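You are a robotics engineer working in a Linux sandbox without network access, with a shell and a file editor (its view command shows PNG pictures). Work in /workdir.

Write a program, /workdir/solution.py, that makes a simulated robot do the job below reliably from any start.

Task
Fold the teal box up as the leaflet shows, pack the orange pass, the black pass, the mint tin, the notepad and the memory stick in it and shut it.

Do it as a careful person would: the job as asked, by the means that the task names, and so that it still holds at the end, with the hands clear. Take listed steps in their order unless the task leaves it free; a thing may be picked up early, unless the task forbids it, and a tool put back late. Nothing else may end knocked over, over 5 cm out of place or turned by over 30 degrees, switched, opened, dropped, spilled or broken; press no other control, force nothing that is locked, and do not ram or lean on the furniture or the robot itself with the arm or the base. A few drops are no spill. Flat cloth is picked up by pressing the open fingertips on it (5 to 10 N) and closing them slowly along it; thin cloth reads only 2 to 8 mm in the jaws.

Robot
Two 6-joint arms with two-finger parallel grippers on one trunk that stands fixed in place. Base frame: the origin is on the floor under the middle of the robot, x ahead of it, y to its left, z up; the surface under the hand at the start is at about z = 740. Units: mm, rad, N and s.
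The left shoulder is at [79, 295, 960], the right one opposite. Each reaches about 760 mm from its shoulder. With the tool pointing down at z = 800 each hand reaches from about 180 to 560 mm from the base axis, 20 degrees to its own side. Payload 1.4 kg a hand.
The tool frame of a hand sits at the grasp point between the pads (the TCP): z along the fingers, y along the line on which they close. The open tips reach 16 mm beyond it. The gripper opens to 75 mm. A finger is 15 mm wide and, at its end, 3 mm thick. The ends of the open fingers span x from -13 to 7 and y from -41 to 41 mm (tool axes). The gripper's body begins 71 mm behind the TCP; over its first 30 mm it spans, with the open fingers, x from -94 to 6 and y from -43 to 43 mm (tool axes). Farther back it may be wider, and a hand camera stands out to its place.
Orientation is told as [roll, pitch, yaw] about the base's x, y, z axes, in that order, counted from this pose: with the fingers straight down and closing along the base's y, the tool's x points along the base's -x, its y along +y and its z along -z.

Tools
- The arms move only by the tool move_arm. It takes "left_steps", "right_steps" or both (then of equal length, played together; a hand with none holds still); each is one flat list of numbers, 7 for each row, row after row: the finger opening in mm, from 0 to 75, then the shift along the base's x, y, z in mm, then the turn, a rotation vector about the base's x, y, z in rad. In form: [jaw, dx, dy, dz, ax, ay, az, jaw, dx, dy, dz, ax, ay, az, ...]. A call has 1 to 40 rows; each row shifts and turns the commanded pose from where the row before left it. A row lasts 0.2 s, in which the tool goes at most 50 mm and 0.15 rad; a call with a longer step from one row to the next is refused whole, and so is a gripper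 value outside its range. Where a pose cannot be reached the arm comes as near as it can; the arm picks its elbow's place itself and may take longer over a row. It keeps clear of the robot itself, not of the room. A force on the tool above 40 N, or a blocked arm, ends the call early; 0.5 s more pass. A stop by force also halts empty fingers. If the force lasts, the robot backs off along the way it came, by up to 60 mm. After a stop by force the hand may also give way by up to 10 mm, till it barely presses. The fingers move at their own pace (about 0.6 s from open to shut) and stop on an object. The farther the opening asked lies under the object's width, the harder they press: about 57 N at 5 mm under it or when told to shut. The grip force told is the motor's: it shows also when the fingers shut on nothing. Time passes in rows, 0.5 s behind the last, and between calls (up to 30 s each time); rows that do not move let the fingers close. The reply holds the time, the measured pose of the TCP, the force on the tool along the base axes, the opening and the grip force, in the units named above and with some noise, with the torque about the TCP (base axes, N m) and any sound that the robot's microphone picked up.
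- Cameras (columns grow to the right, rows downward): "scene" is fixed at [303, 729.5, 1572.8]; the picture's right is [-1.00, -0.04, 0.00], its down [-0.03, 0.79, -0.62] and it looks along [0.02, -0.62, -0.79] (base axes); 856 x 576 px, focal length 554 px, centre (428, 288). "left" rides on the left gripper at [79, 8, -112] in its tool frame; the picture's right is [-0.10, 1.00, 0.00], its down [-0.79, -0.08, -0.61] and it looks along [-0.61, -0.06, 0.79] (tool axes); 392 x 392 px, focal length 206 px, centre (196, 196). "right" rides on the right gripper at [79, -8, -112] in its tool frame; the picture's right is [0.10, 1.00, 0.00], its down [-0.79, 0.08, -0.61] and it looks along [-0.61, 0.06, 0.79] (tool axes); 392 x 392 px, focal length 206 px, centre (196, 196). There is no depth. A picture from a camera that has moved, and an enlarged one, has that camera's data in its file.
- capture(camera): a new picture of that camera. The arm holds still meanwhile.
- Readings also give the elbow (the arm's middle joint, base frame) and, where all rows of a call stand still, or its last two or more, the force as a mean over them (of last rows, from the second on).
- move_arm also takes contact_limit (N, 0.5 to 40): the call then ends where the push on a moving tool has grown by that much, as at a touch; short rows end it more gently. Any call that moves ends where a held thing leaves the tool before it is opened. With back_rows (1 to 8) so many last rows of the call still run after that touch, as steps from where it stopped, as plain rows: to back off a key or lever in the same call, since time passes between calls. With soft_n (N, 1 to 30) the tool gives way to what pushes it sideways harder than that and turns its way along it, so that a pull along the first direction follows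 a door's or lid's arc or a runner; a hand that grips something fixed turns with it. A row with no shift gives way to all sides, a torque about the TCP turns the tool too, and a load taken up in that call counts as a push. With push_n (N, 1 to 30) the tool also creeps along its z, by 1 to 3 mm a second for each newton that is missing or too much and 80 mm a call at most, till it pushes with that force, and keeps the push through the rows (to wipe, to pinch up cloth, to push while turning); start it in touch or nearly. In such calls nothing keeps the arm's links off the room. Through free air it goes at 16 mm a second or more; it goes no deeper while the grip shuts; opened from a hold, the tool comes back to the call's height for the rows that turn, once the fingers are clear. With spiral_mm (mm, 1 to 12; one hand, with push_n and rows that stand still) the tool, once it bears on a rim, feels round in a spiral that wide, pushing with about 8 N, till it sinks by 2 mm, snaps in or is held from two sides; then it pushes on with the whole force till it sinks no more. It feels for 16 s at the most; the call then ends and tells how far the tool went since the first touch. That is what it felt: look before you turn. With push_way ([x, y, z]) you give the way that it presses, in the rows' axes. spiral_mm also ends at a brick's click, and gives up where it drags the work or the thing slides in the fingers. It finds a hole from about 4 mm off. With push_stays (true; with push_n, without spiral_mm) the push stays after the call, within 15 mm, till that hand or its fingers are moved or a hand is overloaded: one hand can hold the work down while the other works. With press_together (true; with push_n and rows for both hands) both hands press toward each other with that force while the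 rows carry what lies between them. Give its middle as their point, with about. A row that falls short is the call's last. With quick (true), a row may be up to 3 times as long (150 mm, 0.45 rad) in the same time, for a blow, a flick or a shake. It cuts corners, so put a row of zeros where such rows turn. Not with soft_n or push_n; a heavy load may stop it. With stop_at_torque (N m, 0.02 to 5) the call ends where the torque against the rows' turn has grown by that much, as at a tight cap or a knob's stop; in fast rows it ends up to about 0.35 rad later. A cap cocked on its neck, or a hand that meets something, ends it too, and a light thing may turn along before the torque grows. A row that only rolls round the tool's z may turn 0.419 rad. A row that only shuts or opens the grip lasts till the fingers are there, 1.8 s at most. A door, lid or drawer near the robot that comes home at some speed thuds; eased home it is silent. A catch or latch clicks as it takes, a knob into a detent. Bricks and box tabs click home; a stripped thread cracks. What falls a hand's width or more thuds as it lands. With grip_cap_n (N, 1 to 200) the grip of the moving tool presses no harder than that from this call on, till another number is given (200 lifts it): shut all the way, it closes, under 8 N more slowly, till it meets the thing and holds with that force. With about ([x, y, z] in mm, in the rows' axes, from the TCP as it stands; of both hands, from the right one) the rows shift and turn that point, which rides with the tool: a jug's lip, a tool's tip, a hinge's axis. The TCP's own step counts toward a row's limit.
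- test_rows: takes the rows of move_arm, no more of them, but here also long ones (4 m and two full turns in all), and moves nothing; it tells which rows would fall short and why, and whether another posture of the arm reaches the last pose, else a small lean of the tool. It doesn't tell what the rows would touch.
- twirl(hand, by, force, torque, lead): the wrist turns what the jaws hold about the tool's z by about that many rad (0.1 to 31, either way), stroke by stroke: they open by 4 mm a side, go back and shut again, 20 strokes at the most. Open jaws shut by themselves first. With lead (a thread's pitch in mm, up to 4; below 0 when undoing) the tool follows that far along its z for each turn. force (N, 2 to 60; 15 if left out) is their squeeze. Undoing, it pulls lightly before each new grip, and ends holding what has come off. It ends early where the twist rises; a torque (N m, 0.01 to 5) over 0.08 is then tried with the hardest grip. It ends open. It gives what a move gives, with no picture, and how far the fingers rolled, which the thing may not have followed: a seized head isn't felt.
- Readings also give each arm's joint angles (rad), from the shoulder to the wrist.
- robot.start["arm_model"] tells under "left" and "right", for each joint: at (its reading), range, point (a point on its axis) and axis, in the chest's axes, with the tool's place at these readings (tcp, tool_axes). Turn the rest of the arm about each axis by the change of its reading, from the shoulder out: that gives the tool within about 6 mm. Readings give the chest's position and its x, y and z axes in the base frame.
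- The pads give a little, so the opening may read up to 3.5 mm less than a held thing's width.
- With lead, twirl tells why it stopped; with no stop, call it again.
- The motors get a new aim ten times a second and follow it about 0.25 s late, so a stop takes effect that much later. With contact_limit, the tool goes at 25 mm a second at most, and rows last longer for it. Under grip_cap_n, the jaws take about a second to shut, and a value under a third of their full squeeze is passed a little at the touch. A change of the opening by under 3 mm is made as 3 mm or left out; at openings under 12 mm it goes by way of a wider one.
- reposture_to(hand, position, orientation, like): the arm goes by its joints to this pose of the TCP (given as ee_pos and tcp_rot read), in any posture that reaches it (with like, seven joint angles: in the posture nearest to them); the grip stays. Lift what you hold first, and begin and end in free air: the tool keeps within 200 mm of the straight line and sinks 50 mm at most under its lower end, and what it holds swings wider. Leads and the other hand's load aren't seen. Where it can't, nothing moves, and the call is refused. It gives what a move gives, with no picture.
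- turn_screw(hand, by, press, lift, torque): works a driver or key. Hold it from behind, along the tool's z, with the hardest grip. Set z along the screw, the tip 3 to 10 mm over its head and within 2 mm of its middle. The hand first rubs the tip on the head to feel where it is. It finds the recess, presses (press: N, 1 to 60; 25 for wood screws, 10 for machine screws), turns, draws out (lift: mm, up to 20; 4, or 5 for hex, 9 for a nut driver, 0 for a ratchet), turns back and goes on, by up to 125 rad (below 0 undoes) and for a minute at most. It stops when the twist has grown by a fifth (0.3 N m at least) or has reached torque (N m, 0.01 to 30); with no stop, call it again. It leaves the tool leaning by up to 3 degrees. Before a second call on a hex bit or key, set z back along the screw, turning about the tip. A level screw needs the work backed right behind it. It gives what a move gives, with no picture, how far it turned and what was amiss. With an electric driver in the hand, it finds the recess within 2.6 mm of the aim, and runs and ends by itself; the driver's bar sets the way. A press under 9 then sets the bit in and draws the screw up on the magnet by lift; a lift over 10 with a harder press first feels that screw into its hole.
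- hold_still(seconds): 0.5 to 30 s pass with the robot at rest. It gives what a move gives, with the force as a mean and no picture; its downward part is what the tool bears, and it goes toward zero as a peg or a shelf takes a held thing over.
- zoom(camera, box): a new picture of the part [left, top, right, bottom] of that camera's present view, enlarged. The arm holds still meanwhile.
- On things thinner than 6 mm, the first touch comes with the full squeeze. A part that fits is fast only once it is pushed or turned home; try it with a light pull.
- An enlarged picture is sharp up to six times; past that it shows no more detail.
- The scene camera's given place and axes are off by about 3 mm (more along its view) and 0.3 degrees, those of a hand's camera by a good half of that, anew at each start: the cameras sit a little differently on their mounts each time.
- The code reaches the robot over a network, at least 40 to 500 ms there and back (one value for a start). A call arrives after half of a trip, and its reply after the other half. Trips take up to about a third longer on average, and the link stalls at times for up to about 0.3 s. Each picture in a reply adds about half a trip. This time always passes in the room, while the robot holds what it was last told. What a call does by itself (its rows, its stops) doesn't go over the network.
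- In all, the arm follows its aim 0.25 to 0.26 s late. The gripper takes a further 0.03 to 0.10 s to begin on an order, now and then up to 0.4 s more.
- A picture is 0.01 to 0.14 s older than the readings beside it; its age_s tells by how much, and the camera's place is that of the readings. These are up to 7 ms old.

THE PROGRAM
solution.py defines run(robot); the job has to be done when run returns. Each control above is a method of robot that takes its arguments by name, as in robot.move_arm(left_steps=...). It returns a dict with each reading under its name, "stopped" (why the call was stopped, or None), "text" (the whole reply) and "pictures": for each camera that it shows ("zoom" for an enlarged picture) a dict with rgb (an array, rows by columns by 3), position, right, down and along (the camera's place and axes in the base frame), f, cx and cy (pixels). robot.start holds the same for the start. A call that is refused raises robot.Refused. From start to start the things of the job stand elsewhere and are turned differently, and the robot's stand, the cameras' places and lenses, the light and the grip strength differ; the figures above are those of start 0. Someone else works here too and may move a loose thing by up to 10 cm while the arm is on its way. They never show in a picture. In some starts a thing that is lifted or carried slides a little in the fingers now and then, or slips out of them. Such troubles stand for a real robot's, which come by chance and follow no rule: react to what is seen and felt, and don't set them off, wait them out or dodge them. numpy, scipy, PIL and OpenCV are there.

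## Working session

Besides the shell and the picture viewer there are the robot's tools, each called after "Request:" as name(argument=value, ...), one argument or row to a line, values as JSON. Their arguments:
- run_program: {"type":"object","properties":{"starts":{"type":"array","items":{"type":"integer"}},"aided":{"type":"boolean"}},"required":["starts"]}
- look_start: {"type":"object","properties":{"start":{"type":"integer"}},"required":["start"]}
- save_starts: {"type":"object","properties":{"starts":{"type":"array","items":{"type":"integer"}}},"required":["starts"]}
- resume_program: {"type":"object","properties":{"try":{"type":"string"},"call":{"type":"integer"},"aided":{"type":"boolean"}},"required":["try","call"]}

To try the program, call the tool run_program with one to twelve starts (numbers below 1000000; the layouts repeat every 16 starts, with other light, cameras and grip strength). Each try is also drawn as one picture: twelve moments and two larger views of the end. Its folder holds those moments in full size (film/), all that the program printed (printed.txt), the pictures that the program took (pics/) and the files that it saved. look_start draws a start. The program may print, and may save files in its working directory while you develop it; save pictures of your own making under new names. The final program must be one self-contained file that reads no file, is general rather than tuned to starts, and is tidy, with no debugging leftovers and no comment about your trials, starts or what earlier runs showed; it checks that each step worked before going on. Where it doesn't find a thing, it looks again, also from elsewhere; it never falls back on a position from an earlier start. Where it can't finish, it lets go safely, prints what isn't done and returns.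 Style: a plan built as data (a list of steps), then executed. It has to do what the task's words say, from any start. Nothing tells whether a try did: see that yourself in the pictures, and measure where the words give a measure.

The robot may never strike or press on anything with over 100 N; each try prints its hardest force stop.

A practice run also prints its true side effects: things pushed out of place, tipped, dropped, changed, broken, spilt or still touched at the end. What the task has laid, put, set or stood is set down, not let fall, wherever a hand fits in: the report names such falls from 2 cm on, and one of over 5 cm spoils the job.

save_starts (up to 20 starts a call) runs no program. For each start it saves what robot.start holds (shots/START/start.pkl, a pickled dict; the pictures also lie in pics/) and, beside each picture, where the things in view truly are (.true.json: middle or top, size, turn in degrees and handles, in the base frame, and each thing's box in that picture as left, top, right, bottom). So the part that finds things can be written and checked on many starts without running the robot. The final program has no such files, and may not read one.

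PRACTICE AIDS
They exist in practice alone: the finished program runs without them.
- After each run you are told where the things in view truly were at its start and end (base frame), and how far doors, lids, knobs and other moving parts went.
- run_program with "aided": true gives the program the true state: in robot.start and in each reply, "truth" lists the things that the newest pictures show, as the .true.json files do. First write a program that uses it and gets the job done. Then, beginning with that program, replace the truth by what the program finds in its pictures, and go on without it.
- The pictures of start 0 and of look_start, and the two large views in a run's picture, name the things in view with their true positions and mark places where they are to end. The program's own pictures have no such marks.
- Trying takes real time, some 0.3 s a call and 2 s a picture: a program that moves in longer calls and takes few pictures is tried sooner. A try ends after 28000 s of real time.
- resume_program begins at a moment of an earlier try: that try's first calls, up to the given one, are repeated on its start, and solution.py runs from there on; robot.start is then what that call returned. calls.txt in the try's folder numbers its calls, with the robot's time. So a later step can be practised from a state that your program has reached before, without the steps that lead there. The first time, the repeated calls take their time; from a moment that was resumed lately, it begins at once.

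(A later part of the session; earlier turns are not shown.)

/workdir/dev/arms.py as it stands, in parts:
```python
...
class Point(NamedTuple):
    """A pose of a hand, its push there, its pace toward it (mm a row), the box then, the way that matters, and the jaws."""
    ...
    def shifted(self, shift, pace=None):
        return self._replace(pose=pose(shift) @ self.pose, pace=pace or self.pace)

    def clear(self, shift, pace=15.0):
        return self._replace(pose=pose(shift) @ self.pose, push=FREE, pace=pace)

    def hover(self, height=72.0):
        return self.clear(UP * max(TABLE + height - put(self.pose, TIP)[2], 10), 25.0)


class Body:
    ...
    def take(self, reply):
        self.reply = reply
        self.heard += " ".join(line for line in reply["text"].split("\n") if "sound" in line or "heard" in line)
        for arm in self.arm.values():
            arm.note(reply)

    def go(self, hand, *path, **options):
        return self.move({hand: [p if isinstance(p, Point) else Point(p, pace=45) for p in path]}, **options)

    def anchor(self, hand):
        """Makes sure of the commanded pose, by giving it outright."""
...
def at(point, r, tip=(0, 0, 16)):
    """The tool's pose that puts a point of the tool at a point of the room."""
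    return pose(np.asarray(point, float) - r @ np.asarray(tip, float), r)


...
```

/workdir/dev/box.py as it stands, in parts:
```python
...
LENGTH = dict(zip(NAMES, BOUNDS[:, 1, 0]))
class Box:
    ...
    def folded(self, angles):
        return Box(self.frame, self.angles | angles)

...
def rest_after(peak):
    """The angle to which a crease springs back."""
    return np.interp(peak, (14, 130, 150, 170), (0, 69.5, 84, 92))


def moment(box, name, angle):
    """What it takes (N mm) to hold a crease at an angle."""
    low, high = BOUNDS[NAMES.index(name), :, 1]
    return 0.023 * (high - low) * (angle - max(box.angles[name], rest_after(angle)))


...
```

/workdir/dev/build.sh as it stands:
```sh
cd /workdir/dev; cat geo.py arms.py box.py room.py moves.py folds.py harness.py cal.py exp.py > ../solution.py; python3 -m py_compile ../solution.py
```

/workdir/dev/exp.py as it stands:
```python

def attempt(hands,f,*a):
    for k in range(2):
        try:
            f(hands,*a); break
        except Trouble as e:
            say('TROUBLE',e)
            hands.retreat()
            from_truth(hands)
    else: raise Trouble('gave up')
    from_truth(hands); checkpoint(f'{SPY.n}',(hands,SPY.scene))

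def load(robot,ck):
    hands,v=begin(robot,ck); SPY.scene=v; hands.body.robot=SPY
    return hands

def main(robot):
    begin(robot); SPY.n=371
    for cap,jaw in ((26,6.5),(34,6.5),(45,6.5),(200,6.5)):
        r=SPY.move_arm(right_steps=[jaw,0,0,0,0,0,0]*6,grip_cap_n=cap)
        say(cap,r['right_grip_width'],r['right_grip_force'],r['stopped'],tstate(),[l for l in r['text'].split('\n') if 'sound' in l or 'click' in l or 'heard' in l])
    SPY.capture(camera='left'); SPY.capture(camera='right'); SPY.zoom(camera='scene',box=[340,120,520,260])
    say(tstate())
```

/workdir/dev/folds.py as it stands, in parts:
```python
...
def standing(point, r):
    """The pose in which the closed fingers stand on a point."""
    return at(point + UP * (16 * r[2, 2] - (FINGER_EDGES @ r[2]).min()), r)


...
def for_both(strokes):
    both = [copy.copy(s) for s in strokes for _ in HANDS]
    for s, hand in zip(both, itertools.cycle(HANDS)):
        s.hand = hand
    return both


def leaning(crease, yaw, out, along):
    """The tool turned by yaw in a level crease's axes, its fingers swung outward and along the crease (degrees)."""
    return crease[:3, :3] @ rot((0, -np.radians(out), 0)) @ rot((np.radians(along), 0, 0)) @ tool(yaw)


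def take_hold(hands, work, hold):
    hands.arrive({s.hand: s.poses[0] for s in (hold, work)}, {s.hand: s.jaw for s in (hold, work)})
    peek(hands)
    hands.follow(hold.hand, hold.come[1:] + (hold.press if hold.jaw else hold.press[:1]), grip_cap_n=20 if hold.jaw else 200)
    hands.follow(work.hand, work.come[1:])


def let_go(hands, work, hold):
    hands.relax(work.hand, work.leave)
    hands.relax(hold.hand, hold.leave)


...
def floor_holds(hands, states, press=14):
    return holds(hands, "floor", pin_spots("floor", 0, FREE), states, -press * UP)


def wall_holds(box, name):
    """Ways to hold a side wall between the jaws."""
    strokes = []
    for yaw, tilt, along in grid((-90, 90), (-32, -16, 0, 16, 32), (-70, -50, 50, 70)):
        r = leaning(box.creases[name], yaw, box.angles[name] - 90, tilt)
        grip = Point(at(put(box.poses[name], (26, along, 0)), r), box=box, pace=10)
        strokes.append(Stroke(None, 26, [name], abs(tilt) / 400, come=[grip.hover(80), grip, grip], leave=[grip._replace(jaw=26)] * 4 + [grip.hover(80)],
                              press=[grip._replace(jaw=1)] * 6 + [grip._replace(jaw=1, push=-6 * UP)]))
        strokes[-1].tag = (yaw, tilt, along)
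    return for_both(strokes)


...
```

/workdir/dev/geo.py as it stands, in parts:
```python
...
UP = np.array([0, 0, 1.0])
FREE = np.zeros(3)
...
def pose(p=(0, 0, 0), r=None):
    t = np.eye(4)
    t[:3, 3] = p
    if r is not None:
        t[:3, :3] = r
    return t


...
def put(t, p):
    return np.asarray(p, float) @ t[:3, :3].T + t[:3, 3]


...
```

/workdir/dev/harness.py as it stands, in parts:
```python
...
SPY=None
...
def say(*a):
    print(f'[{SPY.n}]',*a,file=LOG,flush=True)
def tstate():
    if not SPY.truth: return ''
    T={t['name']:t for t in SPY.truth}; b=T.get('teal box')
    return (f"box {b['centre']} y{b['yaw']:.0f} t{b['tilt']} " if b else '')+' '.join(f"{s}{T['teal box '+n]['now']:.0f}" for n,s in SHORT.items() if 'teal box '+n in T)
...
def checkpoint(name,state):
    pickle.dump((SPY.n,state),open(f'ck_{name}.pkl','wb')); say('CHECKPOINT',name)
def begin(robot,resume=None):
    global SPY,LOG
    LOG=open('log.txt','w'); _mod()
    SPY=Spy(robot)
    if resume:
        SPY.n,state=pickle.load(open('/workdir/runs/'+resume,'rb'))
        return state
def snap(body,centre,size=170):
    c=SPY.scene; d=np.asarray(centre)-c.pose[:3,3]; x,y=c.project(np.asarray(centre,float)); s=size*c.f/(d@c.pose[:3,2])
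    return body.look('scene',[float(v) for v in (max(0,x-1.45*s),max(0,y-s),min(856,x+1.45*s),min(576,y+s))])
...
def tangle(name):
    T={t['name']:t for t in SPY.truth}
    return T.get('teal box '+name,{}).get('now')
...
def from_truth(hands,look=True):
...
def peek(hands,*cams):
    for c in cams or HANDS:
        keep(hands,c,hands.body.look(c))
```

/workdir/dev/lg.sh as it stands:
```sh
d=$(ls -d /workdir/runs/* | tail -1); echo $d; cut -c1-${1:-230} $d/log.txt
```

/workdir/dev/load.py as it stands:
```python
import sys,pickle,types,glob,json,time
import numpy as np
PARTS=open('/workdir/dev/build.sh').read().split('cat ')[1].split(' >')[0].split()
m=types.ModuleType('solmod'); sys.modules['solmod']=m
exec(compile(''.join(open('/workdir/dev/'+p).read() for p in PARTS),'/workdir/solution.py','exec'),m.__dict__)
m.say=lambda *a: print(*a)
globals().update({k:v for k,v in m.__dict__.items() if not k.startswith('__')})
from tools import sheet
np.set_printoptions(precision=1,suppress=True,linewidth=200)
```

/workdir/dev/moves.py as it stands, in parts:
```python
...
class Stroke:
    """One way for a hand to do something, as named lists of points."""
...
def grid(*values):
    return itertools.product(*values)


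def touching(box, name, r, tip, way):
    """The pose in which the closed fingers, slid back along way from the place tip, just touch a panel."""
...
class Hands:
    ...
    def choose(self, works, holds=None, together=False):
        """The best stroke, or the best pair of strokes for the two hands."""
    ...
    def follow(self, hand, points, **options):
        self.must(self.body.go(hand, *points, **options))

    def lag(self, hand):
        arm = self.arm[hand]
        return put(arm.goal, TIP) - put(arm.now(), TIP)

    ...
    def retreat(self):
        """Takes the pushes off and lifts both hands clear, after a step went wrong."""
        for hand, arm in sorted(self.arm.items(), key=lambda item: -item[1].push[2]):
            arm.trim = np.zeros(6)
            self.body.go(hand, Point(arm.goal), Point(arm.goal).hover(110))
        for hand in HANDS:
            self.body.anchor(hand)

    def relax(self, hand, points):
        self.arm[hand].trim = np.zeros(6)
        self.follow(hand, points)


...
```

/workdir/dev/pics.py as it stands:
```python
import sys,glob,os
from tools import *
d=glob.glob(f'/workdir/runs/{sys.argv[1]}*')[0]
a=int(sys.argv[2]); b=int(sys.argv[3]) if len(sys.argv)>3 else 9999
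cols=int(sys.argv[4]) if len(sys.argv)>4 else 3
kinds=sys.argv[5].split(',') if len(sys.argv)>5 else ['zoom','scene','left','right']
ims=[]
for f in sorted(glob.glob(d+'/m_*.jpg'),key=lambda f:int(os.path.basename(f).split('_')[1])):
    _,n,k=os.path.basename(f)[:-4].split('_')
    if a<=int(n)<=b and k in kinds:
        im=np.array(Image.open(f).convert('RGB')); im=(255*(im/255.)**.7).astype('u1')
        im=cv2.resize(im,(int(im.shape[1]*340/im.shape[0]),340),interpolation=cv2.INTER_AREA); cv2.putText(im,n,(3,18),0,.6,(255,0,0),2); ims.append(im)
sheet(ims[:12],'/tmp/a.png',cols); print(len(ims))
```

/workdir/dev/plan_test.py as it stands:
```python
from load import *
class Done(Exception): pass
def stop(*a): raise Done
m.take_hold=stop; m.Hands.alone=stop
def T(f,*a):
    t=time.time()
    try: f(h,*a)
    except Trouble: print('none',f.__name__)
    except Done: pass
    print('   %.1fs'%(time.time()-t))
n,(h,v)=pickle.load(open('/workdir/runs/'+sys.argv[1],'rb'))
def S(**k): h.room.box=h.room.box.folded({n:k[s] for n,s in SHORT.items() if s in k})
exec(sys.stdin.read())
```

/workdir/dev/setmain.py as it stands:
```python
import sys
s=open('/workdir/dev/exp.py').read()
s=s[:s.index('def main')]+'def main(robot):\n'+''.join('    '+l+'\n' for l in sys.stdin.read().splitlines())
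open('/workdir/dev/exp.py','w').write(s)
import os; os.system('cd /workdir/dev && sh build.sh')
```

Request:
resume_program(
  try="runs/044_start0",
  call=371,
  aided=true,
)

```text
start 0: the program ran to its end; ended at 1038 s after 7 calls; force stops 0; side effects: welcome is still touched; welcome front is still touched; welcome inner is still touched; picture: runs/045_start0/film.png
truly, at the start (base frame, mm): teal box middle [365.0, -128.0, 741.0], turned -2.0 degrees; orange pass middle [271.0, -389.0, 748.0], turned -129.0 degrees; teal box inside top [365.0, -126.0, 743.0], turned -2.0 degrees; black pass middle [449.0, -418.0, 748.0], turned 164.0 degrees; mint tin middle [298.0, 353.0, 749.0], turned -4.0 degrees; notepad middle [403.0, 476.0, 749.0], turned -64.0 degrees; memory stick middle [384.0, 349.0, 749.0], turned 103.0 degrees; teal box lid flap middle [379.0, 212.0, 741.0], turned to 0.0 degrees (shut 90.0, open 0.0); teal box lid middle [374.0, 104.0, 741.0], turned to 0.0 degrees (shut 90.0, open 0.0); teal box right lid wing middle [497.0, 102.0, 741.0], turned to 0.0 degrees (shut 90.0, open 0.0); teal box left lid wing middle [252.0, 112.0, 741.0], turned to 0.0 degrees (shut 90.0, open 0.0); teal box left side middle [232.0, -122.0, 741.0], turned to 0.0 degrees (shut 90.0, open 0.0); teal box left back ear middle [237.0, -5.0, 741.0], turned to 0.0 degrees (shut 90.0, open 0.0); teal box back wall middle [370.0, -9.0, 741.0], turned to -0.0 degrees (shut 90.0, open 0.0); teal box left front ear middle [227.0, -239.0, 741.0], turned to -0.0 degrees (shut 90.0, open 0.0); teal box right back ear middle [502.0, -16.0, 741.0], turned to 0.0 degrees (shut 90.0, open 0.0)
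truly, at the end (base frame, mm): teal box middle [376.0, -104.0, 741.0], turned 0.0 degrees; orange pass middle [271.0, -389.0, 748.0], turned -129.0 degrees; teal box inside top [376.0, -102.0, 743.0], turned 0.0 degrees; black pass middle [449.0, -418.0, 748.0], turned 164.0 degrees; mint tin middle [298.0, 353.0, 749.0], turned -4.0 degrees; notepad middle [403.0, 476.0, 749.0], turned -64.0 degrees; memory stick middle [384.0, 349.0, 749.0], turned 103.0 degrees; teal box wall top middle [377.0, -193.0, 794.0], turned to 91.7 degrees (shut 90.0, open 0.0); teal box inner wall middle [376.0, -181.0, 770.0], turned to 69.8 degrees (shut 90.0, open 0.0); teal box front wall middle [377.0, -196.0, 768.0], turned to 89.2 degrees (shut 90.0, open 0.0); teal box left back ear middle [298.0, -12.0, 767.0], turned to 82.0 degrees (shut 90.0, open 0.0); teal box left front ear middle [300.0, -193.0, 767.0], turned to 89.6 degrees (shut 90.0, open 0.0); teal box back wall middle [375.0, 14.0, 743.0], turned to 2.3 degrees (shut 90.0, open 0.0); teal box right front ear middle [453.0, -192.0, 767.0], turned to 89.6 degrees (shut 90.0, open 0.0); teal box left side middle [270.0, -105.0, 768.0], turned to 91.4 degrees (shut 90.0, open 0.0); teal box right back ear middle [452.0, -12.0, 767.0], turned to 83.6 degrees (shut 90.0, open 0.0)
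truly, parts that move: teal box lid flap turns from 90 (shut) to 0 (open) degrees: 0 at the start, 0 to 86.7 on the way, 86.5 at the end; teal box lid turns from 90 (shut) to 0 (open) degrees: 0 at the start, 0 to 0 on the way, 0 at the end; teal box right lid wing turns from 90 (shut) to 0 (open) degrees: 0 at the start, 0 to 84.8 on the way, 84.7 at the end; teal box left lid wing turns from 90 (shut) to 0 (open) degrees: 0 at the start, 0 to 87 on the way, 86.9 at the end; teal box left side turns from 90 (shut) to 0 (open) degrees: 0 at the start, 0 to 94.8 on the way, 91.4 at the end; teal box left back ear turns from 90 (shut) to 0 (open) degrees: 0 at the start, -40.2 to 139.3 on the way, 82 at the end; teal box back wall turns from 90 (shut) to 0 (open) degrees: -0 at the start, -0 to 19.8 on the way, 2.3 at the end; teal box left front ear turns from 90 (shut) to 0 (open) degrees: -0 at the start, -40.2 to 140.8 on the way, 89.6 at the end
```

```bash
sh /workdir/dev/lg.sh 250 | grep -v CHECKP; cd /workdir/dev; python pics.py 045 0 9999 3
```

```text
/workdir/runs/045_start0
[372] 26 18.0 21.7 None box [376.0, -104.0, 741.0] y0 t0 Ls91 Lf90 Rf90 Lb82 Rb84 F89 T96 I64 B2 []
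[373] 34 17.6 32.5 None box [376.0, -104.0, 741.0] y0 t0 Ls91 Lf90 Rf90 Lb82 Rb84 F89 T95 I66 B2 []
[374] 45 17.3 45.1 None box [376.0, -104.0, 741.0] y0 t0 Ls91 Lf90 Rf90 Lb82 Rb84 F89 T92 I68 B2 []
[375] 200 17.3 43.6 None box [376.0, -104.0, 741.0] y0 t0 Ls91 Lf90 Rf90 Lb82 Rb84 F89 T92 I70 B2 []
[378] box [376.0, -104.0, 741.0] y0 t0 Ls91 Lf90 Rf90 Lb82 Rb84 F89 T92 I70 B2
3
```

View /tmp/a.png

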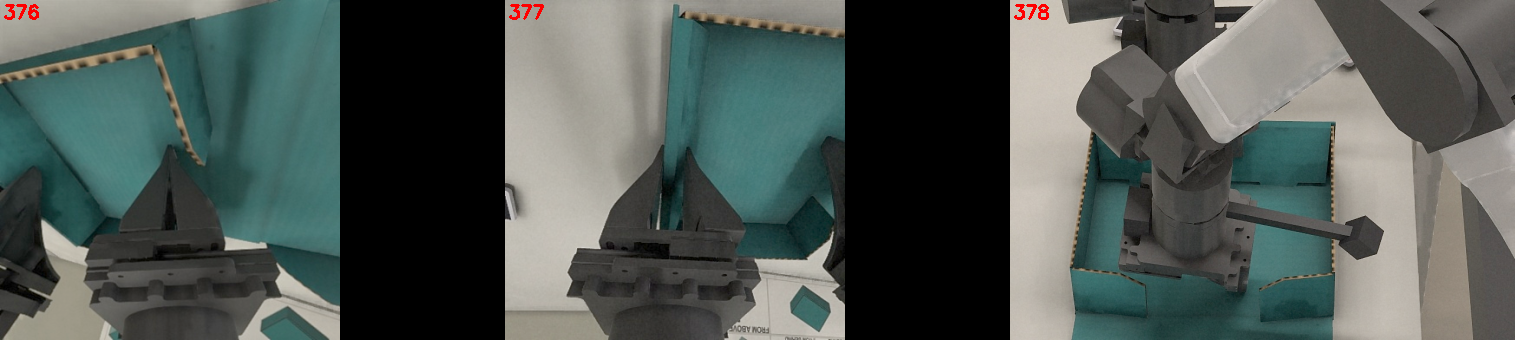

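```bash
cd /workdir/dev
python setmain.py <<E
begin(robot); SPY.n=371
def mv(what,rows,**k):
    r=SPY.move_arm(right_steps=[float(x) for row in rows for x in row],**k)
    say(what,r['right_grip_width'],r['right_grip_force'],r['right_ee_pos'],r['right_contact_force'],r['stopped'],[tangle(n) for n in ('front wall','wall top','inner wall')],tstate()[:34],[l for l in r['text'].split('\n') if 'sound' in l or 'click' in l or 'heard' in l])
mv('open',[(22,0,6,0,0,0,0),(22,0,0,0,0,0,0),(22,0,0,0,0,0,0)],grip_cap_n=20)
mv('down',[(25,0,1.5,-4,0,0,0),(25,0,0,-3,0,0,0),(28,0,1.5,-4,0,0,0),(28,0,0,-3,0,0,0),(28,0,0,0,0,0,0)])
for cap in (15,25,35,45):
    mv(cap,[(6.5,0,-2,0,0,0,0)]+[(6.5,0,0,0,0,0,0)]*5,grip_cap_n=cap)
for k in range(3):
    mv('rock',[(6.5,0,0,0,0,a,0) for a in (.07,.07,-.07,-.07,-.07,-.07,.07,.07,0)])
for k in range(4):
    mv('lift',[(6.5,0,0,4,0,0,0)]*3)
SPY.capture(camera='left'); SPY.capture(camera='right'); SPY.zoom(camera='scene',box=[340,120,520,260])
say(tstate())
E
```

```text
(no output)
```

Request:
resume_program(
  try="runs/044_start0",
  call=371,
  aided=true,
)

```text
start 0: the program ran to its end; ended at 1053 s after 16 calls; force stops 0; side effects: welcome is still touched; welcome front is still touched; welcome inner is still touched; picture: runs/046_start0/film.png
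truly, at the start (base frame, mm): teal box middle [365.0, -128.0, 741.0], turned -2.0 degrees; orange pass middle [271.0, -389.0, 748.0], turned -129.0 degrees; teal box inside top [365.0, -126.0, 743.0], turned -2.0 degrees; black pass middle [449.0, -418.0, 748.0], turned 164.0 degrees; mint tin middle [298.0, 353.0, 749.0], turned -4.0 degrees; notepad middle [403.0, 476.0, 749.0], turned -64.0 degrees; memory stick middle [384.0, 349.0, 749.0], turned 103.0 degrees; teal box lid flap middle [379.0, 212.0, 741.0], turned to 0.0 degrees (shut 90.0, open 0.0); teal box lid middle [374.0, 104.0, 741.0], turned to 0.0 degrees (shut 90.0, open 0.0); teal box right lid wing middle [497.0, 102.0, 741.0], turned to 0.0 degrees (shut 90.0, open 0.0); teal box left lid wing middle [252.0, 112.0, 741.0], turned to 0.0 degrees (shut 90.0, open 0.0); teal box left side middle [232.0, -122.0, 741.0], turned to 0.0 degrees (shut 90.0, open 0.0); teal box left back ear middle [237.0, -5.0, 741.0], turned to 0.0 degrees (shut 90.0, open 0.0); teal box back wall middle [370.0, -9.0, 741.0], turned to -0.0 degrees (shut 90.0, open 0.0); teal box left front ear middle [227.0, -239.0, 741.0], turned to -0.0 degrees (shut 90.0, open 0.0); teal box right back ear middle [502.0, -16.0, 741.0], turned to 0.0 degrees (shut 90.0, open 0.0)
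truly, at the end (base frame, mm): teal box middle [374.0, -113.0, 753.0], turned -1.0 degrees; orange pass middle [271.0, -389.0, 748.0], turned -129.0 degrees; teal box inside top [374.0, -111.0, 754.0], turned -1.0 degrees; black pass middle [449.0, -418.0, 748.0], turned 164.0 degrees; mint tin middle [298.0, 353.0, 749.0], turned -4.0 degrees; notepad middle [403.0, 476.0, 749.0], turned -64.0 degrees; memory stick middle [384.0, 349.0, 749.0], turned 103.0 degrees; teal box front wall middle [373.0, -200.0, 791.0], turned to 89.8 degrees (shut 90.0, open 0.0); teal box inner wall middle [373.0, -194.0, 793.0], turned to 108.0 degrees (shut 90.0, open 0.0); teal box wall top middle [373.0, -194.0, 818.0], turned to 72.1 degrees (shut 90.0, open 0.0); teal box left back ear middle [298.0, -17.0, 767.0], turned to 82.1 degrees (shut 90.0, open 0.0); teal box left front ear middle [297.0, -196.0, 790.0], turned to 89.6 degrees (shut 90.0, open 0.0); teal box back wall middle [375.0, 5.0, 741.0], turned to 7.3 degrees (shut 90.0, open 0.0); teal box left side middle [268.0, -108.0, 780.0], turned to 91.2 degrees (shut 90.0, open 0.0); teal box right back ear middle [452.0, -19.0, 767.0], turned to 83.6 degrees (shut 90.0, open 0.0); teal box right side middle [480.0, -110.0, 780.0], turned to 91.3 degrees (shut 90.0, open 0.0)
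truly, parts that move: teal box lid flap turns from 90 (shut) to 0 (open) degrees: 0 at the start, 0 to 0 on the way, 0 at the end; teal box lid turns from 90 (shut) to 0 (open) degrees: 0 at the start, -1 to 0 on the way, -0 at the end; teal box right lid wing turns from 90 (shut) to 0 (open) degrees: 0 at the start, 0 to 0 on the way, 0 at the end; teal box left lid wing turns from 90 (shut) to 0 (open) degrees: 0 at the start, 0 to 86.8 on the way, 86.8 at the end; teal box left side turns from 90 (shut) to 0 (open) degrees: 0 at the start, 0 to 91.4 on the way, 91.2 at the end; teal box left back ear turns from 90 (shut) to 0 (open) degrees: 0 at the start, 0 to 82.1 on the way, 82.1 at the end; teal box back wall turns from 90 (shut) to 0 (open) degrees: -0 at the start, -0 to 7.3 on the way, 7.3 at the end; teal box left front ear turns from 90 (shut) to 0 (open) degrees: -0 at the start, -0 to 89.6 on the way, 89.6 at the end
```

```bash
sh /workdir/dev/lg.sh 250 | grep -v CHECKP; cd /workdir/dev; python pics.py 046 0 9999 3
```

```text
/workdir/runs/046_start0
[372] open 20.2 3.1 [358.2, -191.8, 782.8] [-1.1, -1.3, 4.0] None [89.0, 96.9, 62.6] box [376.0, -104.0, 741.0] y0 t0 L []
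[373] down 29.2 0.7 [359.2, -188.2, 767.2] [3.7, 1.7, 0.8] None [88.8, 96.6, 61.0] box [376.0, -104.0, 741.0] y0 t0 L []
[374] 15 25.6 11.1 [359.3, -189.8, 766.2] [1.4, 0.4, 3.7] None [88.9, 95.4, 65.0] box [376.0, -104.0, 741.0] y0 t0 L []
[375] 25 20.2 17.1 [359.4, -192.7, 766.2] [3.5, 0.6, 1.3] None [88.8, 81.7, 84.9] box [376.0, -104.0, 741.0] y0 t0 L []
[376] 35 8.6 26.8 [359.0, -196.4, 766.3] [2.0, -0.1, 2.2] None [90.0, 70.8, 109.3] box [376.0, -104.0, 741.0] y0 t0 L []
[377] 45 8.6 27.0 [359.1, -197.5, 766.2] [2.9, 0.3, 2.7] None [90.0, 70.9, 109.3] box [376.0, -104.0, 741.0] y0 t0 L []
[378] rock 8.6 26.3 [358.8, -197.7, 765.5] [-2.1, -0.8, 3.5] None [90.0, 72.1, 108.1] box [376.0, -104.0, 741.0] y0 t0 L []
[379] rock 8.6 26.7 [358.7, -197.8, 765.2] [-3.4, -0.8, 2.1] None [90.0, 72.9, 107.3] box [376.0, -104.0, 741.0] y0 t0 L []
[380] rock 8.6 26.2 [358.7, -197.7, 764.8] [-2.5, -1.0, 2.4] None [90.0, 73.7, 106.6] box [376.0, -104.0, 741.0] y0 t0 L []
[381] lift 8.6 26.3 [358.2, -198.2, 766.5] [-2.8, 0.4, -2.6] None [89.9, 73.7, 106.6] box [376.0, -104.0, 742.0] y0 t0 L []
[382] lift 8.6 27.0 [357.5, -198.2, 771.8] [0.2, 2.9, -5.5] None [89.8, 73.3, 106.9] box [375.0, -105.0, 745.0] y0 t2 L []
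[383] lift 9.4 29.4 [355.5, -198.1, 780.1] [-0.6, 2.3, -9.1] None [89.8, 72.6, 107.6] box [374.0, -106.0, 749.0] y0 t5 L []
[384] lift 9.4 30.9 [355.3, -203.1, 788.6] [0.2, 3.0, -11.6] None [89.8, 72.2, 107.9] box [374.0, -112.0, 753.0] y-1 t7  []
[387] box [374.0, -113.0, 753.0] y-1 t7 Ls91 Rs91 Lf90 Lb82 Rb84 F90 T72 I108 B7
3
```

```bash
cd /workdir/dev; python - <<E
import pickle
L=pickle.load(open('/workdir/runs/046_start0/calls.pkl','rb'))
for n,name,kw,r in L:
    if n in (376,): print(n,r['text'], [k for k in r])
print([n for n,name,kw,r in L if 'lick' in r['text']])
E
```

```text
376 clock: 1038.8
left_ee_pos: [344.5, -37.1, 757.7]
left_tcp_rot: [-0.291, -0.11, -0.103]
left_contact_force: [1.2, -0.4, 15.5]
left_mean force: [1.3, 0.06, 15.47]
left_moment: [-0.06, -0.01, -0.03]
left_grip_width: 0.0
left_grip_force: 39.7
left_joint angles: [0.747, 0.799, 0.0, 1.656, 0.422, 1.403, 0.651]
left_elbow: [214.2, 158.1, 1143.9]
right_ee_pos: [359.0, -196.4, 766.3]
right_tcp_rot: [-0.047, 0.075, 0.113]
right_contact_force: [2.0, -0.1, 2.2]
right_mean force: [0.94, -0.17, 4.0]
right_moment: [0.03, -0.04, 0.01]
right_grip_width: 8.6
right_grip_force: 26.8
right_joint angles: [0.321, 0.681, 0.0, 1.831, 0.712, 1.602, 0.206]
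right_elbow: [237.2, -241.0, 1164.9]
right joints allow a turn about the tool's z of: [1.92, -2.269]
chest position: [-0.3, 0.1, 960.0]
chest axes: [[1.0, 0.0, 0.0002], [0.0, 1.0, -0.0001], [-0.0002, 0.0001, 1.0]] ['stopped', 'text', 'clock', 'left_ee_pos', 'left_tcp_rot', 'left_contact_force', 'left_mean force', 'left_moment', 'left_grip_width', 'left_grip_force', 'left_joint angles', 'left_elbow', 'right_ee_pos', 'right_tcp_rot', 'right_contact_force', 'right_mean force', 'right_moment', 'right_grip_width', 'right_grip_force', 'right_joint angles', 'right_elbow', "right joints allow a turn about the tool's z of", 'chest position', 'chest axes', 'truth']
[]
```

```bash
cd /workdir/dev
python setmain.py <<E
begin(robot); SPY.n=377
def mv(what,rows,**k):
    r=SPY.move_arm(right_steps=[float(x) for row in rows for x in row],**k)
    say(what,r['right_grip_width'],r['right_grip_force'],r['right_ee_pos'],r['right_contact_force'],r['stopped'],[tangle(n) for n in ('front wall','wall top','inner wall')],tstate()[:34],[l for l in r['text'].split('\n') if 'sound' in l or 'click' in l or 'heard' in l])
for k in range(6):
    mv('down',[(6.5,0,0,-4,0,0,0)]*3)
mv('up',[(6.5,0,0,12,0,0,0)]*6)
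for w in (12,16,22,30,40):
    mv('open',[(w,0,1.5,0,0,0,0)]+[(w,0,0,0,0,0,0)]*2)
SPY.capture(camera='left'); SPY.capture(camera='right'); SPY.zoom(camera='scene',box=[340,120,520,260])
say(tstate())
E
```

```text
(no output)
```

Request:
resume_program(
  try="runs/046_start0",
  call=377,
  aided=true,
)

```text
start 0: the program ran to its end; ended at 1057 s after 15 calls; force stops 1, the hardest at 43 N; side effects: none; picture: runs/047_start0/film.png
truly, at the start (base frame, mm): teal box middle [365.0, -128.0, 741.0], turned -2.0 degrees; orange pass middle [271.0, -389.0, 748.0], turned -129.0 degrees; teal box inside top [365.0, -126.0, 743.0], turned -2.0 degrees; black pass middle [449.0, -418.0, 748.0], turned 164.0 degrees; mint tin middle [298.0, 353.0, 749.0], turned -4.0 degrees; notepad middle [403.0, 476.0, 749.0], turned -64.0 degrees; memory stick middle [384.0, 349.0, 749.0], turned 103.0 degrees; teal box lid flap middle [379.0, 212.0, 741.0], turned to 0.0 degrees (shut 90.0, open 0.0); teal box lid middle [374.0, 104.0, 741.0], turned to 0.0 degrees (shut 90.0, open 0.0); teal box right lid wing middle [497.0, 102.0, 741.0], turned to 0.0 degrees (shut 90.0, open 0.0); teal box left lid wing middle [252.0, 112.0, 741.0], turned to 0.0 degrees (shut 90.0, open 0.0); teal box left side middle [232.0, -122.0, 741.0], turned to 0.0 degrees (shut 90.0, open 0.0); teal box left back ear middle [237.0, -5.0, 741.0], turned to 0.0 degrees (shut 90.0, open 0.0); teal box back wall middle [370.0, -9.0, 741.0], turned to -0.0 degrees (shut 90.0, open 0.0); teal box left front ear middle [227.0, -239.0, 741.0], turned to -0.0 degrees (shut 90.0, open 0.0); teal box right back ear middle [502.0, -16.0, 741.0], turned to 0.0 degrees (shut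 90.0, open 0.0)
truly, at the end (base frame, mm): teal box middle [376.0, -114.0, 741.0], turned -2.0 degrees; orange pass middle [271.0, -389.0, 748.0], turned -129.0 degrees; teal box inside top [377.0, -113.0, 743.0], turned -2.0 degrees; black pass middle [449.0, -418.0, 748.0], turned 164.0 degrees; mint tin middle [298.0, 353.0, 749.0], turned -4.0 degrees; notepad middle [403.0, 476.0, 749.0], turned -64.0 degrees; memory stick middle [384.0, 349.0, 749.0], turned 103.0 degrees; teal box wall top middle [374.0, -203.0, 795.0], turned to 81.6 degrees (shut 90.0, open 0.0); teal box left back ear middle [303.0, -20.0, 767.0], turned to 82.0 degrees (shut 90.0, open 0.0); teal box back wall middle [380.0, 4.0, 743.0], turned to 2.6 degrees (shut 90.0, open 0.0); teal box inner wall middle [374.0, -199.0, 769.0], turned to 97.6 degrees (shut 90.0, open 0.0); teal box front wall middle [373.0, -206.0, 768.0], turned to 89.5 degrees (shut 90.0, open 0.0); teal box left front ear middle [297.0, -200.0, 767.0], turned to 89.6 degrees (shut 90.0, open 0.0); teal box right back ear middle [456.0, -25.0, 767.0], turned to 83.6 degrees (shut 90.0, open 0.0); teal box left side middle [271.0, -111.0, 768.0], turned to 91.4 degrees (shut 90.0, open 0.0); teal box right front ear middle [450.0, -205.0, 767.0], turned to 89.6 degrees (shut 90.0, open 0.0)
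truly, parts that move: teal box lid flap turns from 90 (shut) to 0 (open) degrees: 0 at the start, 0 to 0 on the way, 0 at the end; teal box lid turns from 90 (shut) to 0 (open) degrees: 0 at the start, -1 to 1.4 on the way, -0.9 at the end; teal box right lid wing turns from 90 (shut) to 0 (open) degrees: 0 at the start, 0 to 0 on the way, 0 at the end; teal box left lid wing turns from 90 (shut) to 0 (open) degrees: 0 at the start, 0 to 86.8 on the way, 86.8 at the end; teal box left side turns from 90 (shut) to 0 (open) degrees: 0 at the start, 0 to 91.4 on the way, 91.4 at the end; teal box left back ear turns from 90 (shut) to 0 (open) degrees: 0 at the start, 0 to 82 on the way, 82 at the end; teal box back wall turns from 90 (shut) to 0 (open) degrees: -0 at the start, -0 to 5.3 on the way, 2.6 at the end; teal box left front ear turns from 90 (shut) to 0 (open) degrees: -0 at the start, -0 to 89.6 on the way, 89.6 at the end
```

```bash
sh /workdir/dev/lg.sh 250 | grep -v CHECKP; cd /workdir/dev; python pics.py 047 0 9999 3
```

```text
/workdir/runs/047_start0
[378] down 8.6 26.4 [359.2, -197.2, 766.0] [-0.6, -0.8, 8.8] None [90.0, 70.9, 109.2] box [376.0, -104.0, 741.0] y0 t0 L []
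[379] down 8.6 27.0 [359.3, -197.3, 766.0] [-3.6, -0.1, 16.6] None [89.9, 71.4, 108.8] box [376.0, -104.0, 741.0] y0 t0 L []
[380] down 8.6 26.8 [359.4, -197.3, 765.6] [-5.0, -1.5, 25.2] None [89.9, 75.3, 105.0] box [376.0, -104.0, 741.0] y0 t0 L []
[381] down 8.6 27.4 [357.7, -197.8, 762.5] [-4.1, -1.9, 30.1] None [90.0, 80.7, 99.7] box [376.0, -104.0, 741.0] y0 t0 L ['heard: click, click']
[382] down 9.0 28.2 [357.6, -197.8, 760.0] [-4.1, -0.8, 34.4] None [90.0, 81.8, 98.7] box [376.0, -104.0, 741.0] y0 t0 L []
[383] down 8.6 27.4 [357.7, -196.6, 761.7] [1.6, 1.1, 0.3] stopped in row 3 (right hand): the force on the tool passed its limit at 43 N (the readings are from after the stop); the commanded pose is now the measured one [89.9, 82.5, 98.0] box [375.0,
[384] up 9.7 31.3 [357.9, -211.3, 809.3] [1.5, 0.3, -9.8] None [89.5, 81.9, 98.5] box [378.0, -123.0, 773.0] y-1 t10 []
[385] open 11.5 0.0 [358.2, -197.0, 828.8] [0.7, 0.5, -0.9] None [89.5, 81.6, 97.6] box [376.0, -114.0, 741.0] y-2 t0  []
[386] open 15.5 0.0 [356.9, -194.3, 829.8] [-1.5, -1.0, -0.3] None [89.5, 81.6, 97.6] box [376.0, -114.0, 741.0] y-2 t0  []
[387] open 21.6 0.0 [356.3, -192.5, 829.8] [-1.5, -1.9, -0.1] None [89.5, 81.6, 97.6] box [376.0, -114.0, 741.0] y-2 t0  []
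[388] open 29.5 0.1 [356.2, -190.6, 830.0] [-1.5, -0.9, 0.2] None [89.5, 81.6, 97.6] box [376.0, -114.0, 741.0] y-2 t0  []
[389] open 39.6 0.1 [357.0, -189.8, 830.4] [-1.4, -0.7, -0.3] None [89.5, 81.6, 97.6] box [376.0, -114.0, 741.0] y-2 t0  []
[392] box [376.0, -114.0, 741.0] y-2 t0 Ls91 Lf90 Rf90 Lb82 Rb84 F90 T82 I98 B3
3
```

```bash
cd /workdir/dev
python - <<'E'
s=open('folds.py').read()
s+='''

def lid_point(box, r, along, back, lid, spot, thrust=0.0):
    """The point at which the closed fingers hold the lid in a state, at a spot of its outside or at its end."""
    state = box.folded({"back wall": back, "lid": lid})
    plate = state.poses["lid"]
    normal = plate[:3, 2]
    if spot > LENGTH["lid"]:
        place = standing(put(plate, (spot, along, 0)) - UP, r)
    else:
        place = touching(state, "lid", r, put(plate, (spot, along, 0)), -normal)
    return Point(place, normal * moment(box, "lid", lid) / spot - thrust * plate[:3, 0], 10, state, normal)


def lid_test(hands):
    box = hands.room.box
    crease, strokes = box.creases["back wall"], []
    for yaw, lean, tilt, along in grid((-90, 90), (30,), (-18, 0, 18), (-20, 0, 20)):
        r = leaning(crease, yaw, -lean, tilt)
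        lift = [lid_point(box, r, along, 0, lid, 177, 6) for lid in (0, 5, 10, 17, 25)]
        swing = [lid_point(box, r, along, *step) for step in ((4, 36, 162, 3), (15, 42, 152), (28, 45, 150), (42, 48, 150), (55, 52, 150), (65, 58, 150))]
        shut = [lid_point(box, r, along, *step) for step in ((72, 65, 150), (76, 73, 150), (78, 80, 150), (80, 86, 150), (84, 88, 150), (88, 90, 150), (92, 91, 150))]
        first = lift[0].clear(14 * crease[:3, 0])
        strokes.append(Stroke(None, 0, ["lid", "lid flap"], abs(tilt) / 100, come=[first.hover(), first.clear(8 * UP), first.clear(FREE, 3)],
                              lift=lift, swing=swing))
        strokes[-1].tag = (yaw, lean, tilt, along); strokes[-1].shut = shut
    work, hold = hands.choose(for_both(strokes), wall_holds(box, "front wall"))
    take_hold(hands, work, hold)
    def rep():
        say(tstate(), 'lag', hands.lag(work.hand).round(), 'F', hands.arm[work.hand].force.round(), hands.body.heard)
    for point in work.lift + work.swing:
        hands.follow(work.hand, [point]); rep()
    hands.relax(hold.hand, hold.leave[:-1] + [hold.leave[-1].shifted(40 * -crease[:3, 0]), hold.leave[-1].shifted(130 * -crease[:3, 0])])
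    from_truth(hands)
    checkpoint(f'{SPY.n}', (hands, SPY.scene))
    for point in work.shut:
        hands.follow(work.hand, [point]); peek(hands, hold.hand); snap(hands.body, put(box.frame, (0, 0, 40)), 150); rep()
    for f in (4, 8):
        hands.follow(work.hand, [point._replace(push=-f * UP)]); peek(hands, hold.hand); snap(hands.body, put(box.frame, (0, 0, 40)), 150); rep()
'''
open('folds.py','w').write(s)
s=open('moves.py').read()
s=s.replace('''            self.body.go(hand, Point(arm.goal), Point(arm.goal).hover(110))''','''            still = Point(arm.goal, jaw=min(arm.width + 16, 75) if arm.width > 1 else arm.jaw)
            self.body.go(hand, *[still] * 4, still.hover(110))''')
open('moves.py','w').write(s)
s=open('exp.py').read()
s=s.replace('''def load(robot,ck):
    hands,v=begin(robot,ck); SPY.scene=v; hands.body.robot=SPY
''','''def load(robot,ck,n=None):
    hands,v=begin(robot,ck); SPY.scene=v; hands.body.robot=SPY
    if n:
        SPY.n=n; hands.body.take(SPY.hold_still(seconds=.5))
        for h,a in hands.arm.items(): a.jaw=a.width; hands.body.anchor(h)
''')
open('exp.py','w').write(s)
E
python setmain.py <<E
hands=load(robot,'044_start0/ck_376.pkl',392)
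hands.retreat()
hands.room.box=hands.room.box.folded({'front wall':90,'wall top':82,'inner wall':98})
from_truth(hands); checkpoint(f'{SPY.n}',(hands,SPY.scene))
lid_test(hands)
E
python plan_test.py 044_start0/ck_376.pkl <<E
S(F=90,T=82,I=98)
T(lid_test)
E
```

```text
none lid_test
   0.3s
```

```bash
cd /workdir/dev; sed -i 's/wall_holds(box, "front wall"))/wall_holds(box, "front wall"))/; s/strokes.append(Stroke(None, 26, \[name\], abs(tilt) \/ 400/strokes.append(Stroke(None, 26, CHAINS.get(name, [name]), abs(tilt) \/ 400/; s/(-70, -50, 50, 70)):/(-70, -50, 50, 70) if "side" in name else (-25, 0, 25)):/' folds.py; sh build.sh; python plan_test.py 044_start0/ck_376.pkl <<E
S(F=90,T=82,I=98)
T(lid_test)
E
```

```text
choose 1.0 left [-90  30   0 -20] 1.00 right [ 90   0 -25] 1.00
   0.3s
```

Request:
resume_program(
  try="runs/047_start0",
  call=392,
  aided=true,
)

```text
start 0: the program ran to its end; ended at 1110 s after 58 calls; force stops 1, the hardest at 43 N; side effects: welcome is still touched; picture: runs/048_start0/film.png
truly, at the start (base frame, mm): teal box middle [365.0, -128.0, 741.0], turned -2.0 degrees; orange pass middle [271.0, -389.0, 748.0], turned -129.0 degrees; teal box inside top [365.0, -126.0, 743.0], turned -2.0 degrees; black pass middle [449.0, -418.0, 748.0], turned 164.0 degrees; mint tin middle [298.0, 353.0, 749.0], turned -4.0 degrees; notepad middle [403.0, 476.0, 749.0], turned -64.0 degrees; memory stick middle [384.0, 349.0, 749.0], turned 103.0 degrees; teal box lid flap middle [379.0, 212.0, 741.0], turned to 0.0 degrees (shut 90.0, open 0.0); teal box lid middle [374.0, 104.0, 741.0], turned to 0.0 degrees (shut 90.0, open 0.0); teal box right lid wing middle [497.0, 102.0, 741.0], turned to 0.0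 degrees (shut 90.0, open 0.0); teal box left lid wing middle [252.0, 112.0, 741.0], turned to 0.0 degrees (shut 90.0, open 0.0); teal box left side middle [232.0, -122.0, 741.0], turned to 0.0 degrees (shut 90.0, open 0.0); teal box left back ear middle [237.0, -5.0, 741.0], turned to 0.0 degrees (shut 90.0, open 0.0); teal box back wall middle [370.0, -9.0, 741.0], turned to -0.0 degrees (shut 90.0, open 0.0); teal box left front ear middle [227.0, -239.0, 741.0], turned to -0.0 degrees (shut 90.0, open 0.0); teal box right back ear middle [502.0, -16.0, 741.0], turned to 0.0 degrees (shut 90.0, open 0.0)
truly, at the end (base frame, mm): teal box middle [379.0, -134.0, 741.0], turned -1.0 degrees; orange pass middle [271.0, -389.0, 748.0], turned -129.0 degrees; teal box inside top [379.0, -132.0, 743.0], turned -1.0 degrees; black pass middle [449.0, -418.0, 748.0], turned 164.0 degrees; mint tin middle [298.0, 353.0, 749.0], turned -4.0 degrees; notepad middle [403.0, 476.0, 749.0], turned -64.0 degrees; memory stick middle [384.0, 349.0, 749.0], turned 103.0 degrees; teal box inner wall middle [378.0, -219.0, 769.0], turned to 97.5 degrees (shut 90.0, open 0.0); teal box front wall middle [377.0, -226.0, 768.0], turned to 89.5 degrees (shut 90.0, open 0.0); teal box wall top middle [378.0, -222.0, 795.0], turned to 81.7 degrees (shut 90.0, open 0.0); teal box right side middle [485.0, -135.0, 768.0], turned to 90.7 degrees (shut 90.0, open 0.0); teal box left side middle [272.0, -133.0, 768.0], turned to 90.3 degrees (shut 90.0, open 0.0); teal box right back ear middle [457.0, -43.0, 768.0], turned to 84.0 degrees (shut 90.0, open 0.0); teal box back wall middle [380.0, -16.0, 742.0], turned to 2.0 degrees (shut 90.0, open 0.0); teal box left back ear middle [302.0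, -41.0, 768.0], turned to 82.5 degrees (shut 90.0, open 0.0); teal box lid middle [381.0, 86.0, 787.0], turned to 28.1 degrees (shut 90.0, open 0.0)
truly, parts that move: teal box lid flap turns from 90 (shut) to 0 (open) degrees: 0 at the start, 0 to 86.3 on the way, 86.2 at the end; teal box lid turns from 90 (shut) to 0 (open) degrees: 0 at the start, -1.3 to 75.6 on the way, 28.1 at the end; teal box right lid wing turns from 90 (shut) to 0 (open) degrees: 0 at the start, 0 to 84.6 on the way, 84.6 at the end; teal box left lid wing turns from 90 (shut) to 0 (open) degrees: 0 at the start, 0 to 86.8 on the way, 86.8 at the end; teal box left side turns from 90 (shut) to 0 (open) degrees: 0 at the start, 0 to 91.4 on the way, 90.3 at the end; teal box left back ear turns from 90 (shut) to 0 (open) degrees: 0 at the start, 0 to 82.6 on the way, 82.5 at the end; teal box back wall turns from 90 (shut) to 0 (open) degrees: -0 at the start, -0 to 5.3 on the way, 2 at the end; teal box left front ear turns from 90 (shut) to 0 (open) degrees: -0 at the start, -0 to 89.8 on the way, 89.6 at the end
```

```bash
sh /workdir/dev/lg.sh 200; cd /workdir/dev; python pics.py 048 0 9999 4 zoom
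```

```text
/workdir/runs/048_start0
[394] anchor left [-0.5 -0.4  0.2] 
[395] anchor right [-0.1  0.4  0. ] 
[398] anchor left [0.4 0.2 0.3] 
[399] anchor right [-0.1 -0.4  0. ] 
[402] TRUTH box [376.0, -114.0, 741.0] y-2 t0 Ls91 Rs91 Lf90 Lb82 Rb84 F90 T82 I98 B3
[402] CHECKPOINT 402
[402] choose 1.0 left [-90  30   0 -20] 1.00 right [ 90   0 -25] 1.00
[409] box [376.0, -120.0, 741.0] y-2 t0 Ls91 Lf90 F90 T82 I98 Lid-1 Lw87 Rw85 Fl86 lag [ 2.  8. -2.] F [ 4.  4. -2.] 
[410] box [376.0, -120.0, 741.0] y-2 t0 Ls91 Lf90 F90 T82 I98 Lid0 Lw87 Rw85 Fl86 lag [ 2.  9. -3.] F [ 4.  4. -2.] 
[411] box [376.0, -120.0, 741.0] y-2 t0 Ls91 Lf90 F90 T82 I98 Lid3 Lw87 Rw85 Fl86 lag [ 2.  8. -1.] F [ 0.  3. -2.] 
[412] box [376.0, -120.0, 741.0] y-2 t0 Ls91 Lf90 F90 T82 I98 Lid6 Lw87 Rw85 Fl86 lag [2. 8. 1.] F [-0.  3. -2.] 
[413] box [376.0, -120.0, 741.0] y-2 t0 Ls91 Lf90 F90 T82 I98 Lid9 Lw87 Rw85 Fl86 lag [2. 6. 3.] F [-3.  3. -1.] 
[414] box [377.0, -121.0, 741.0] y-2 t0 Ls90 Lf90 F90 T82 I98 Lid14 Lw87 Rw85 Fl86 lag [ -1. -11.   4.] F [-0.  6.  1.] 
[415] box [377.0, -122.0, 741.0] y-2 t0 Ls90 Lf90 F90 T82 I98 Lid36 Lw87 Rw85 Fl86 lag [ -2. -15.  -2.] F [-6.  6.  1.] 
[416] box [377.0, -122.0, 741.0] y-2 t0 Ls90 Lf90 F90 T82 I98 Lid62 Lw87 Rw85 Fl86 lag [-1. -6. -3.] F [4. 1. 2.] 
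[417] box [377.0, -122.0, 741.0] y-2 t0 Ls90 Lf90 F90 T82 I98 Lid76 Lw87 Rw85 Fl86 lag [0. 1. 0.] F [-2.  2. -0.] 
[418] box [377.0, -122.0, 741.0] y-2 t0 Ls90 Rs91 Lf90 Lb83 Rb84 F90 T82 I98 Rw85 lag [1. 3. 1.] F [-8.  6. -3.] 
[419] box [377.0, -122.0, 741.0] y-2 t0 Ls90 Rs91 Lf90 Lb83 Rb84 F90 T82 I98 B0 lag [1. 3. 2.] F [-4.  2. -1.] 
[423] TRUTH box [379.0, -134.0, 741.0] y-1 t0 Rs91 Lf90 Rf90 Lb82 Rb84 F90 T82 I98 B2
[423] CHECKPOINT 423
[426] box [379.0, -134.0, 741.0] y-1 t0 Ls90 Rs91 Lf90 Rf90 Lb82 Rb84 F90 T82 I98 lag [0. 2. 2.] F [-7.  4. -2.] 
[429] box [379.0, -134.0, 741.0] y-1 t0 Ls90 Rs91 Lf90 Rf90 Lb82 Rb84 F90 T82 I98 lag [1. 1. 4.] F [-3.  3. -1.] 
[432] box [379.0, -134.0, 741.0] y-1 t0 Ls90 Rs91 Lf90 Rf90 Lb82 Rb84 F90 T82 I98 lag [ 1. -1.  5.] F [-3.  4. -1.] 
[435] box [379.0, -134.0, 741.0] y-1 t0 Ls90 Rs91 Rf90 Lb82 Rb84 F90 T82 I98 B2 lag [ 1. -1.  6.] F [-1.  2.  0.] 
[438] box [379.0, -134.0, 741.0] y-1 t0 Ls90 Rs91 Rf90 Lb82 Rb84 F90 T82 I98 B2 lag [ 0. -2.  7.] F [-5.  5.  0.] 
[441] box [379.0, -134.0, 741.0] y-1 t0 Ls90 Rs91 Lb82 Rb84 F90 T82 I98 B2 Lid28 lag [ 0. -2.  7.] F [ 7. -7. -1.] 
[444] box [379.0, -134.0, 741.0] y-1 t0 Ls90 Rs91 Lb82 Rb84 F90 T82 I98 B2 Lid28 lag [ 0. -2.  6.] F [-9.  8.  1.] 
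[447] box [379.0, -134.0, 741.0] y-1 t0 Ls90 Rs91 Lb82 Rb84 F90 T82 I98 B2 Lid28 lag [ 5. -9. 23.] F [-10.   9.   1.] 
[450] box [379.0, -134.0, 741.0] y-1 t0 Ls90 Rs91 Lb82 Rb84 F90 T82 I98 B2 Lid28 lag [ 12. -20.  42.] F [-1.  1.  2.] 
11
```

```bash
cd /workdir/dev
python - <<'E'
s=open('folds.py').read()
s=s[:s.index('def lid_point')]+'''def lift_lid(hands, peak=62):
    """Lifts the lid by its flap, so that it stays a little open."""
    box, strokes = hands.room.box, []
    crease = box.creases["lid"]
    for yaw, tilt, along in grid((-90, 90), (-18, 0, 18), (-25, 0, 25)):
        def point(lid, **more):
            state = box.folded({"back wall": 0, "lid": lid, "lid flap": box.angles["lid flap"] - 0.35 * lid})
            r = leaning(crease, yaw, lid + state.angles["lid flap"] - 90, tilt)
            return Point(at(put(state.poses["lid flap"], (32, along, 0)), r), box=state, pace=12, **more)
        grip, last = point(box.angles["lid"]), point(rest_after(peak) - 4, jaw=26)
        lift = [point(lid, jaw=1) for lid in np.linspace(box.angles["lid"], peak, 6)]
        strokes.append(Stroke(None, 26, ["lid flap"], abs(tilt) / 100, come=[grip.hover(80), grip], lift=lift,
                              leave=[lift[3], last._replace(jaw=1)] + [last] * 4 + [last.clear(-50 * last.pose[:3, 2])]))
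        strokes[-1].tag = (yaw, tilt, along)
    work, hold = hands.choose(for_both(strokes), floor_holds(hands, [box, box]))
    take_hold(hands, work, hold)
    hands.follow(work.hand, work.lift[:1] * 6, grip_cap_n=12)
    for p in work.lift[1:]:
        hands.follow(work.hand, [p]); say(tstate(), 'lag', hands.lag(work.hand).round(), 'F', hands.arm[work.hand].force.round())
    hands.body.take(hands.body.robot.hold_still(seconds=6))
    let_go(hands, work, hold)


def lid_point(box, r, along, back, lid, spot=150):
    """The point at which the closed fingers hold the lid in a state, at a spot of its outside."""
    state = box.folded({"back wall": back, "lid": lid})
    plate = state.poses["lid"]
    normal = plate[:3, 2]
    return Point(touching(state, "lid", r, put(plate, (spot, along, 0)), -normal), normal, 10, state, normal)


def lid_test(hands):
    box = hands.room.box
    crease, strokes = box.creases["back wall"], []
    for yaw, lean, tilt, along in grid((-90, 90), (30,), (-18, 0, 18), (-20, 0, 20)):
        r = leaning(crease, yaw, -lean, tilt)
        swing = [lid_point(box, r, along, *step) for step in ((box.angles["back wall"], box.angles["lid"]), (8, 36), (20, 43), (40, 50), (55, 56), (65, 61))]
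        shut = [lid_point(box, r, along, *step) for step in ((72, 68), (78, 75), (82, 80), (85, 83), (87, 86), (88, 90), (90, 91))]
        first = swing[0].clear(20 * crease[:3, 0])
        strokes.append(Stroke(None, 0, ["lid", "lid flap"], abs(tilt) / 100, come=[first.clear(30 * crease[:3, 0] + 90 * UP), first], swing=swing))
        strokes[-1].tag = (yaw, lean, tilt, along); strokes[-1].shut = shut
    work, hold = hands.choose(for_both(strokes), wall_holds(box, "front wall"))
    take_hold(hands, work, hold)
    def rep():
        say(tstate(), 'lag', hands.lag(work.hand).round(), 'F', hands.arm[work.hand].force.round(), hands.body.heard)
    for point in work.swing:
        hands.follow(work.hand, [point]); peek(hands, hold.hand); snap(hands.body, put(box.frame, (0, 60, 80)), 200); rep()
    hands.relax(hold.hand, hold.leave[:-1] + [hold.leave[-1], hold.leave[-1].shifted(130 * -crease[:3, 0])])
    from_truth(hands)
    checkpoint(f'{SPY.n}', (hands, SPY.scene))
    for point in work.shut:
        hands.follow(work.hand, [point]); peek(hands, hold.hand); snap(hands.body, put(box.frame, (0, 0, 40)), 150); rep()
    for f in (4, 8):
        hands.follow(work.hand, [point._replace(push=-f * UP)]); peek(hands, hold.hand); snap(hands.body, put(box.frame, (0, 0, 40)), 150); rep()
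'''
open('folds.py','w').write(s)
E
python setmain.py <<E
hands=load(robot,'048_start0/ck_402.pkl')
attempt(hands,lift_lid)
lid_test(hands)
E
python plan_test.py 048_start0/ck_402.pkl <<E
T(lift_lid)
S(Lid=25)
T(lid_test)
E
```

```text
none lift_lid
   5.4s
choose 0.77 left [-90  30   0 -20] 0.77 right [ 90   0 -25] 1.00
   0.3s
```

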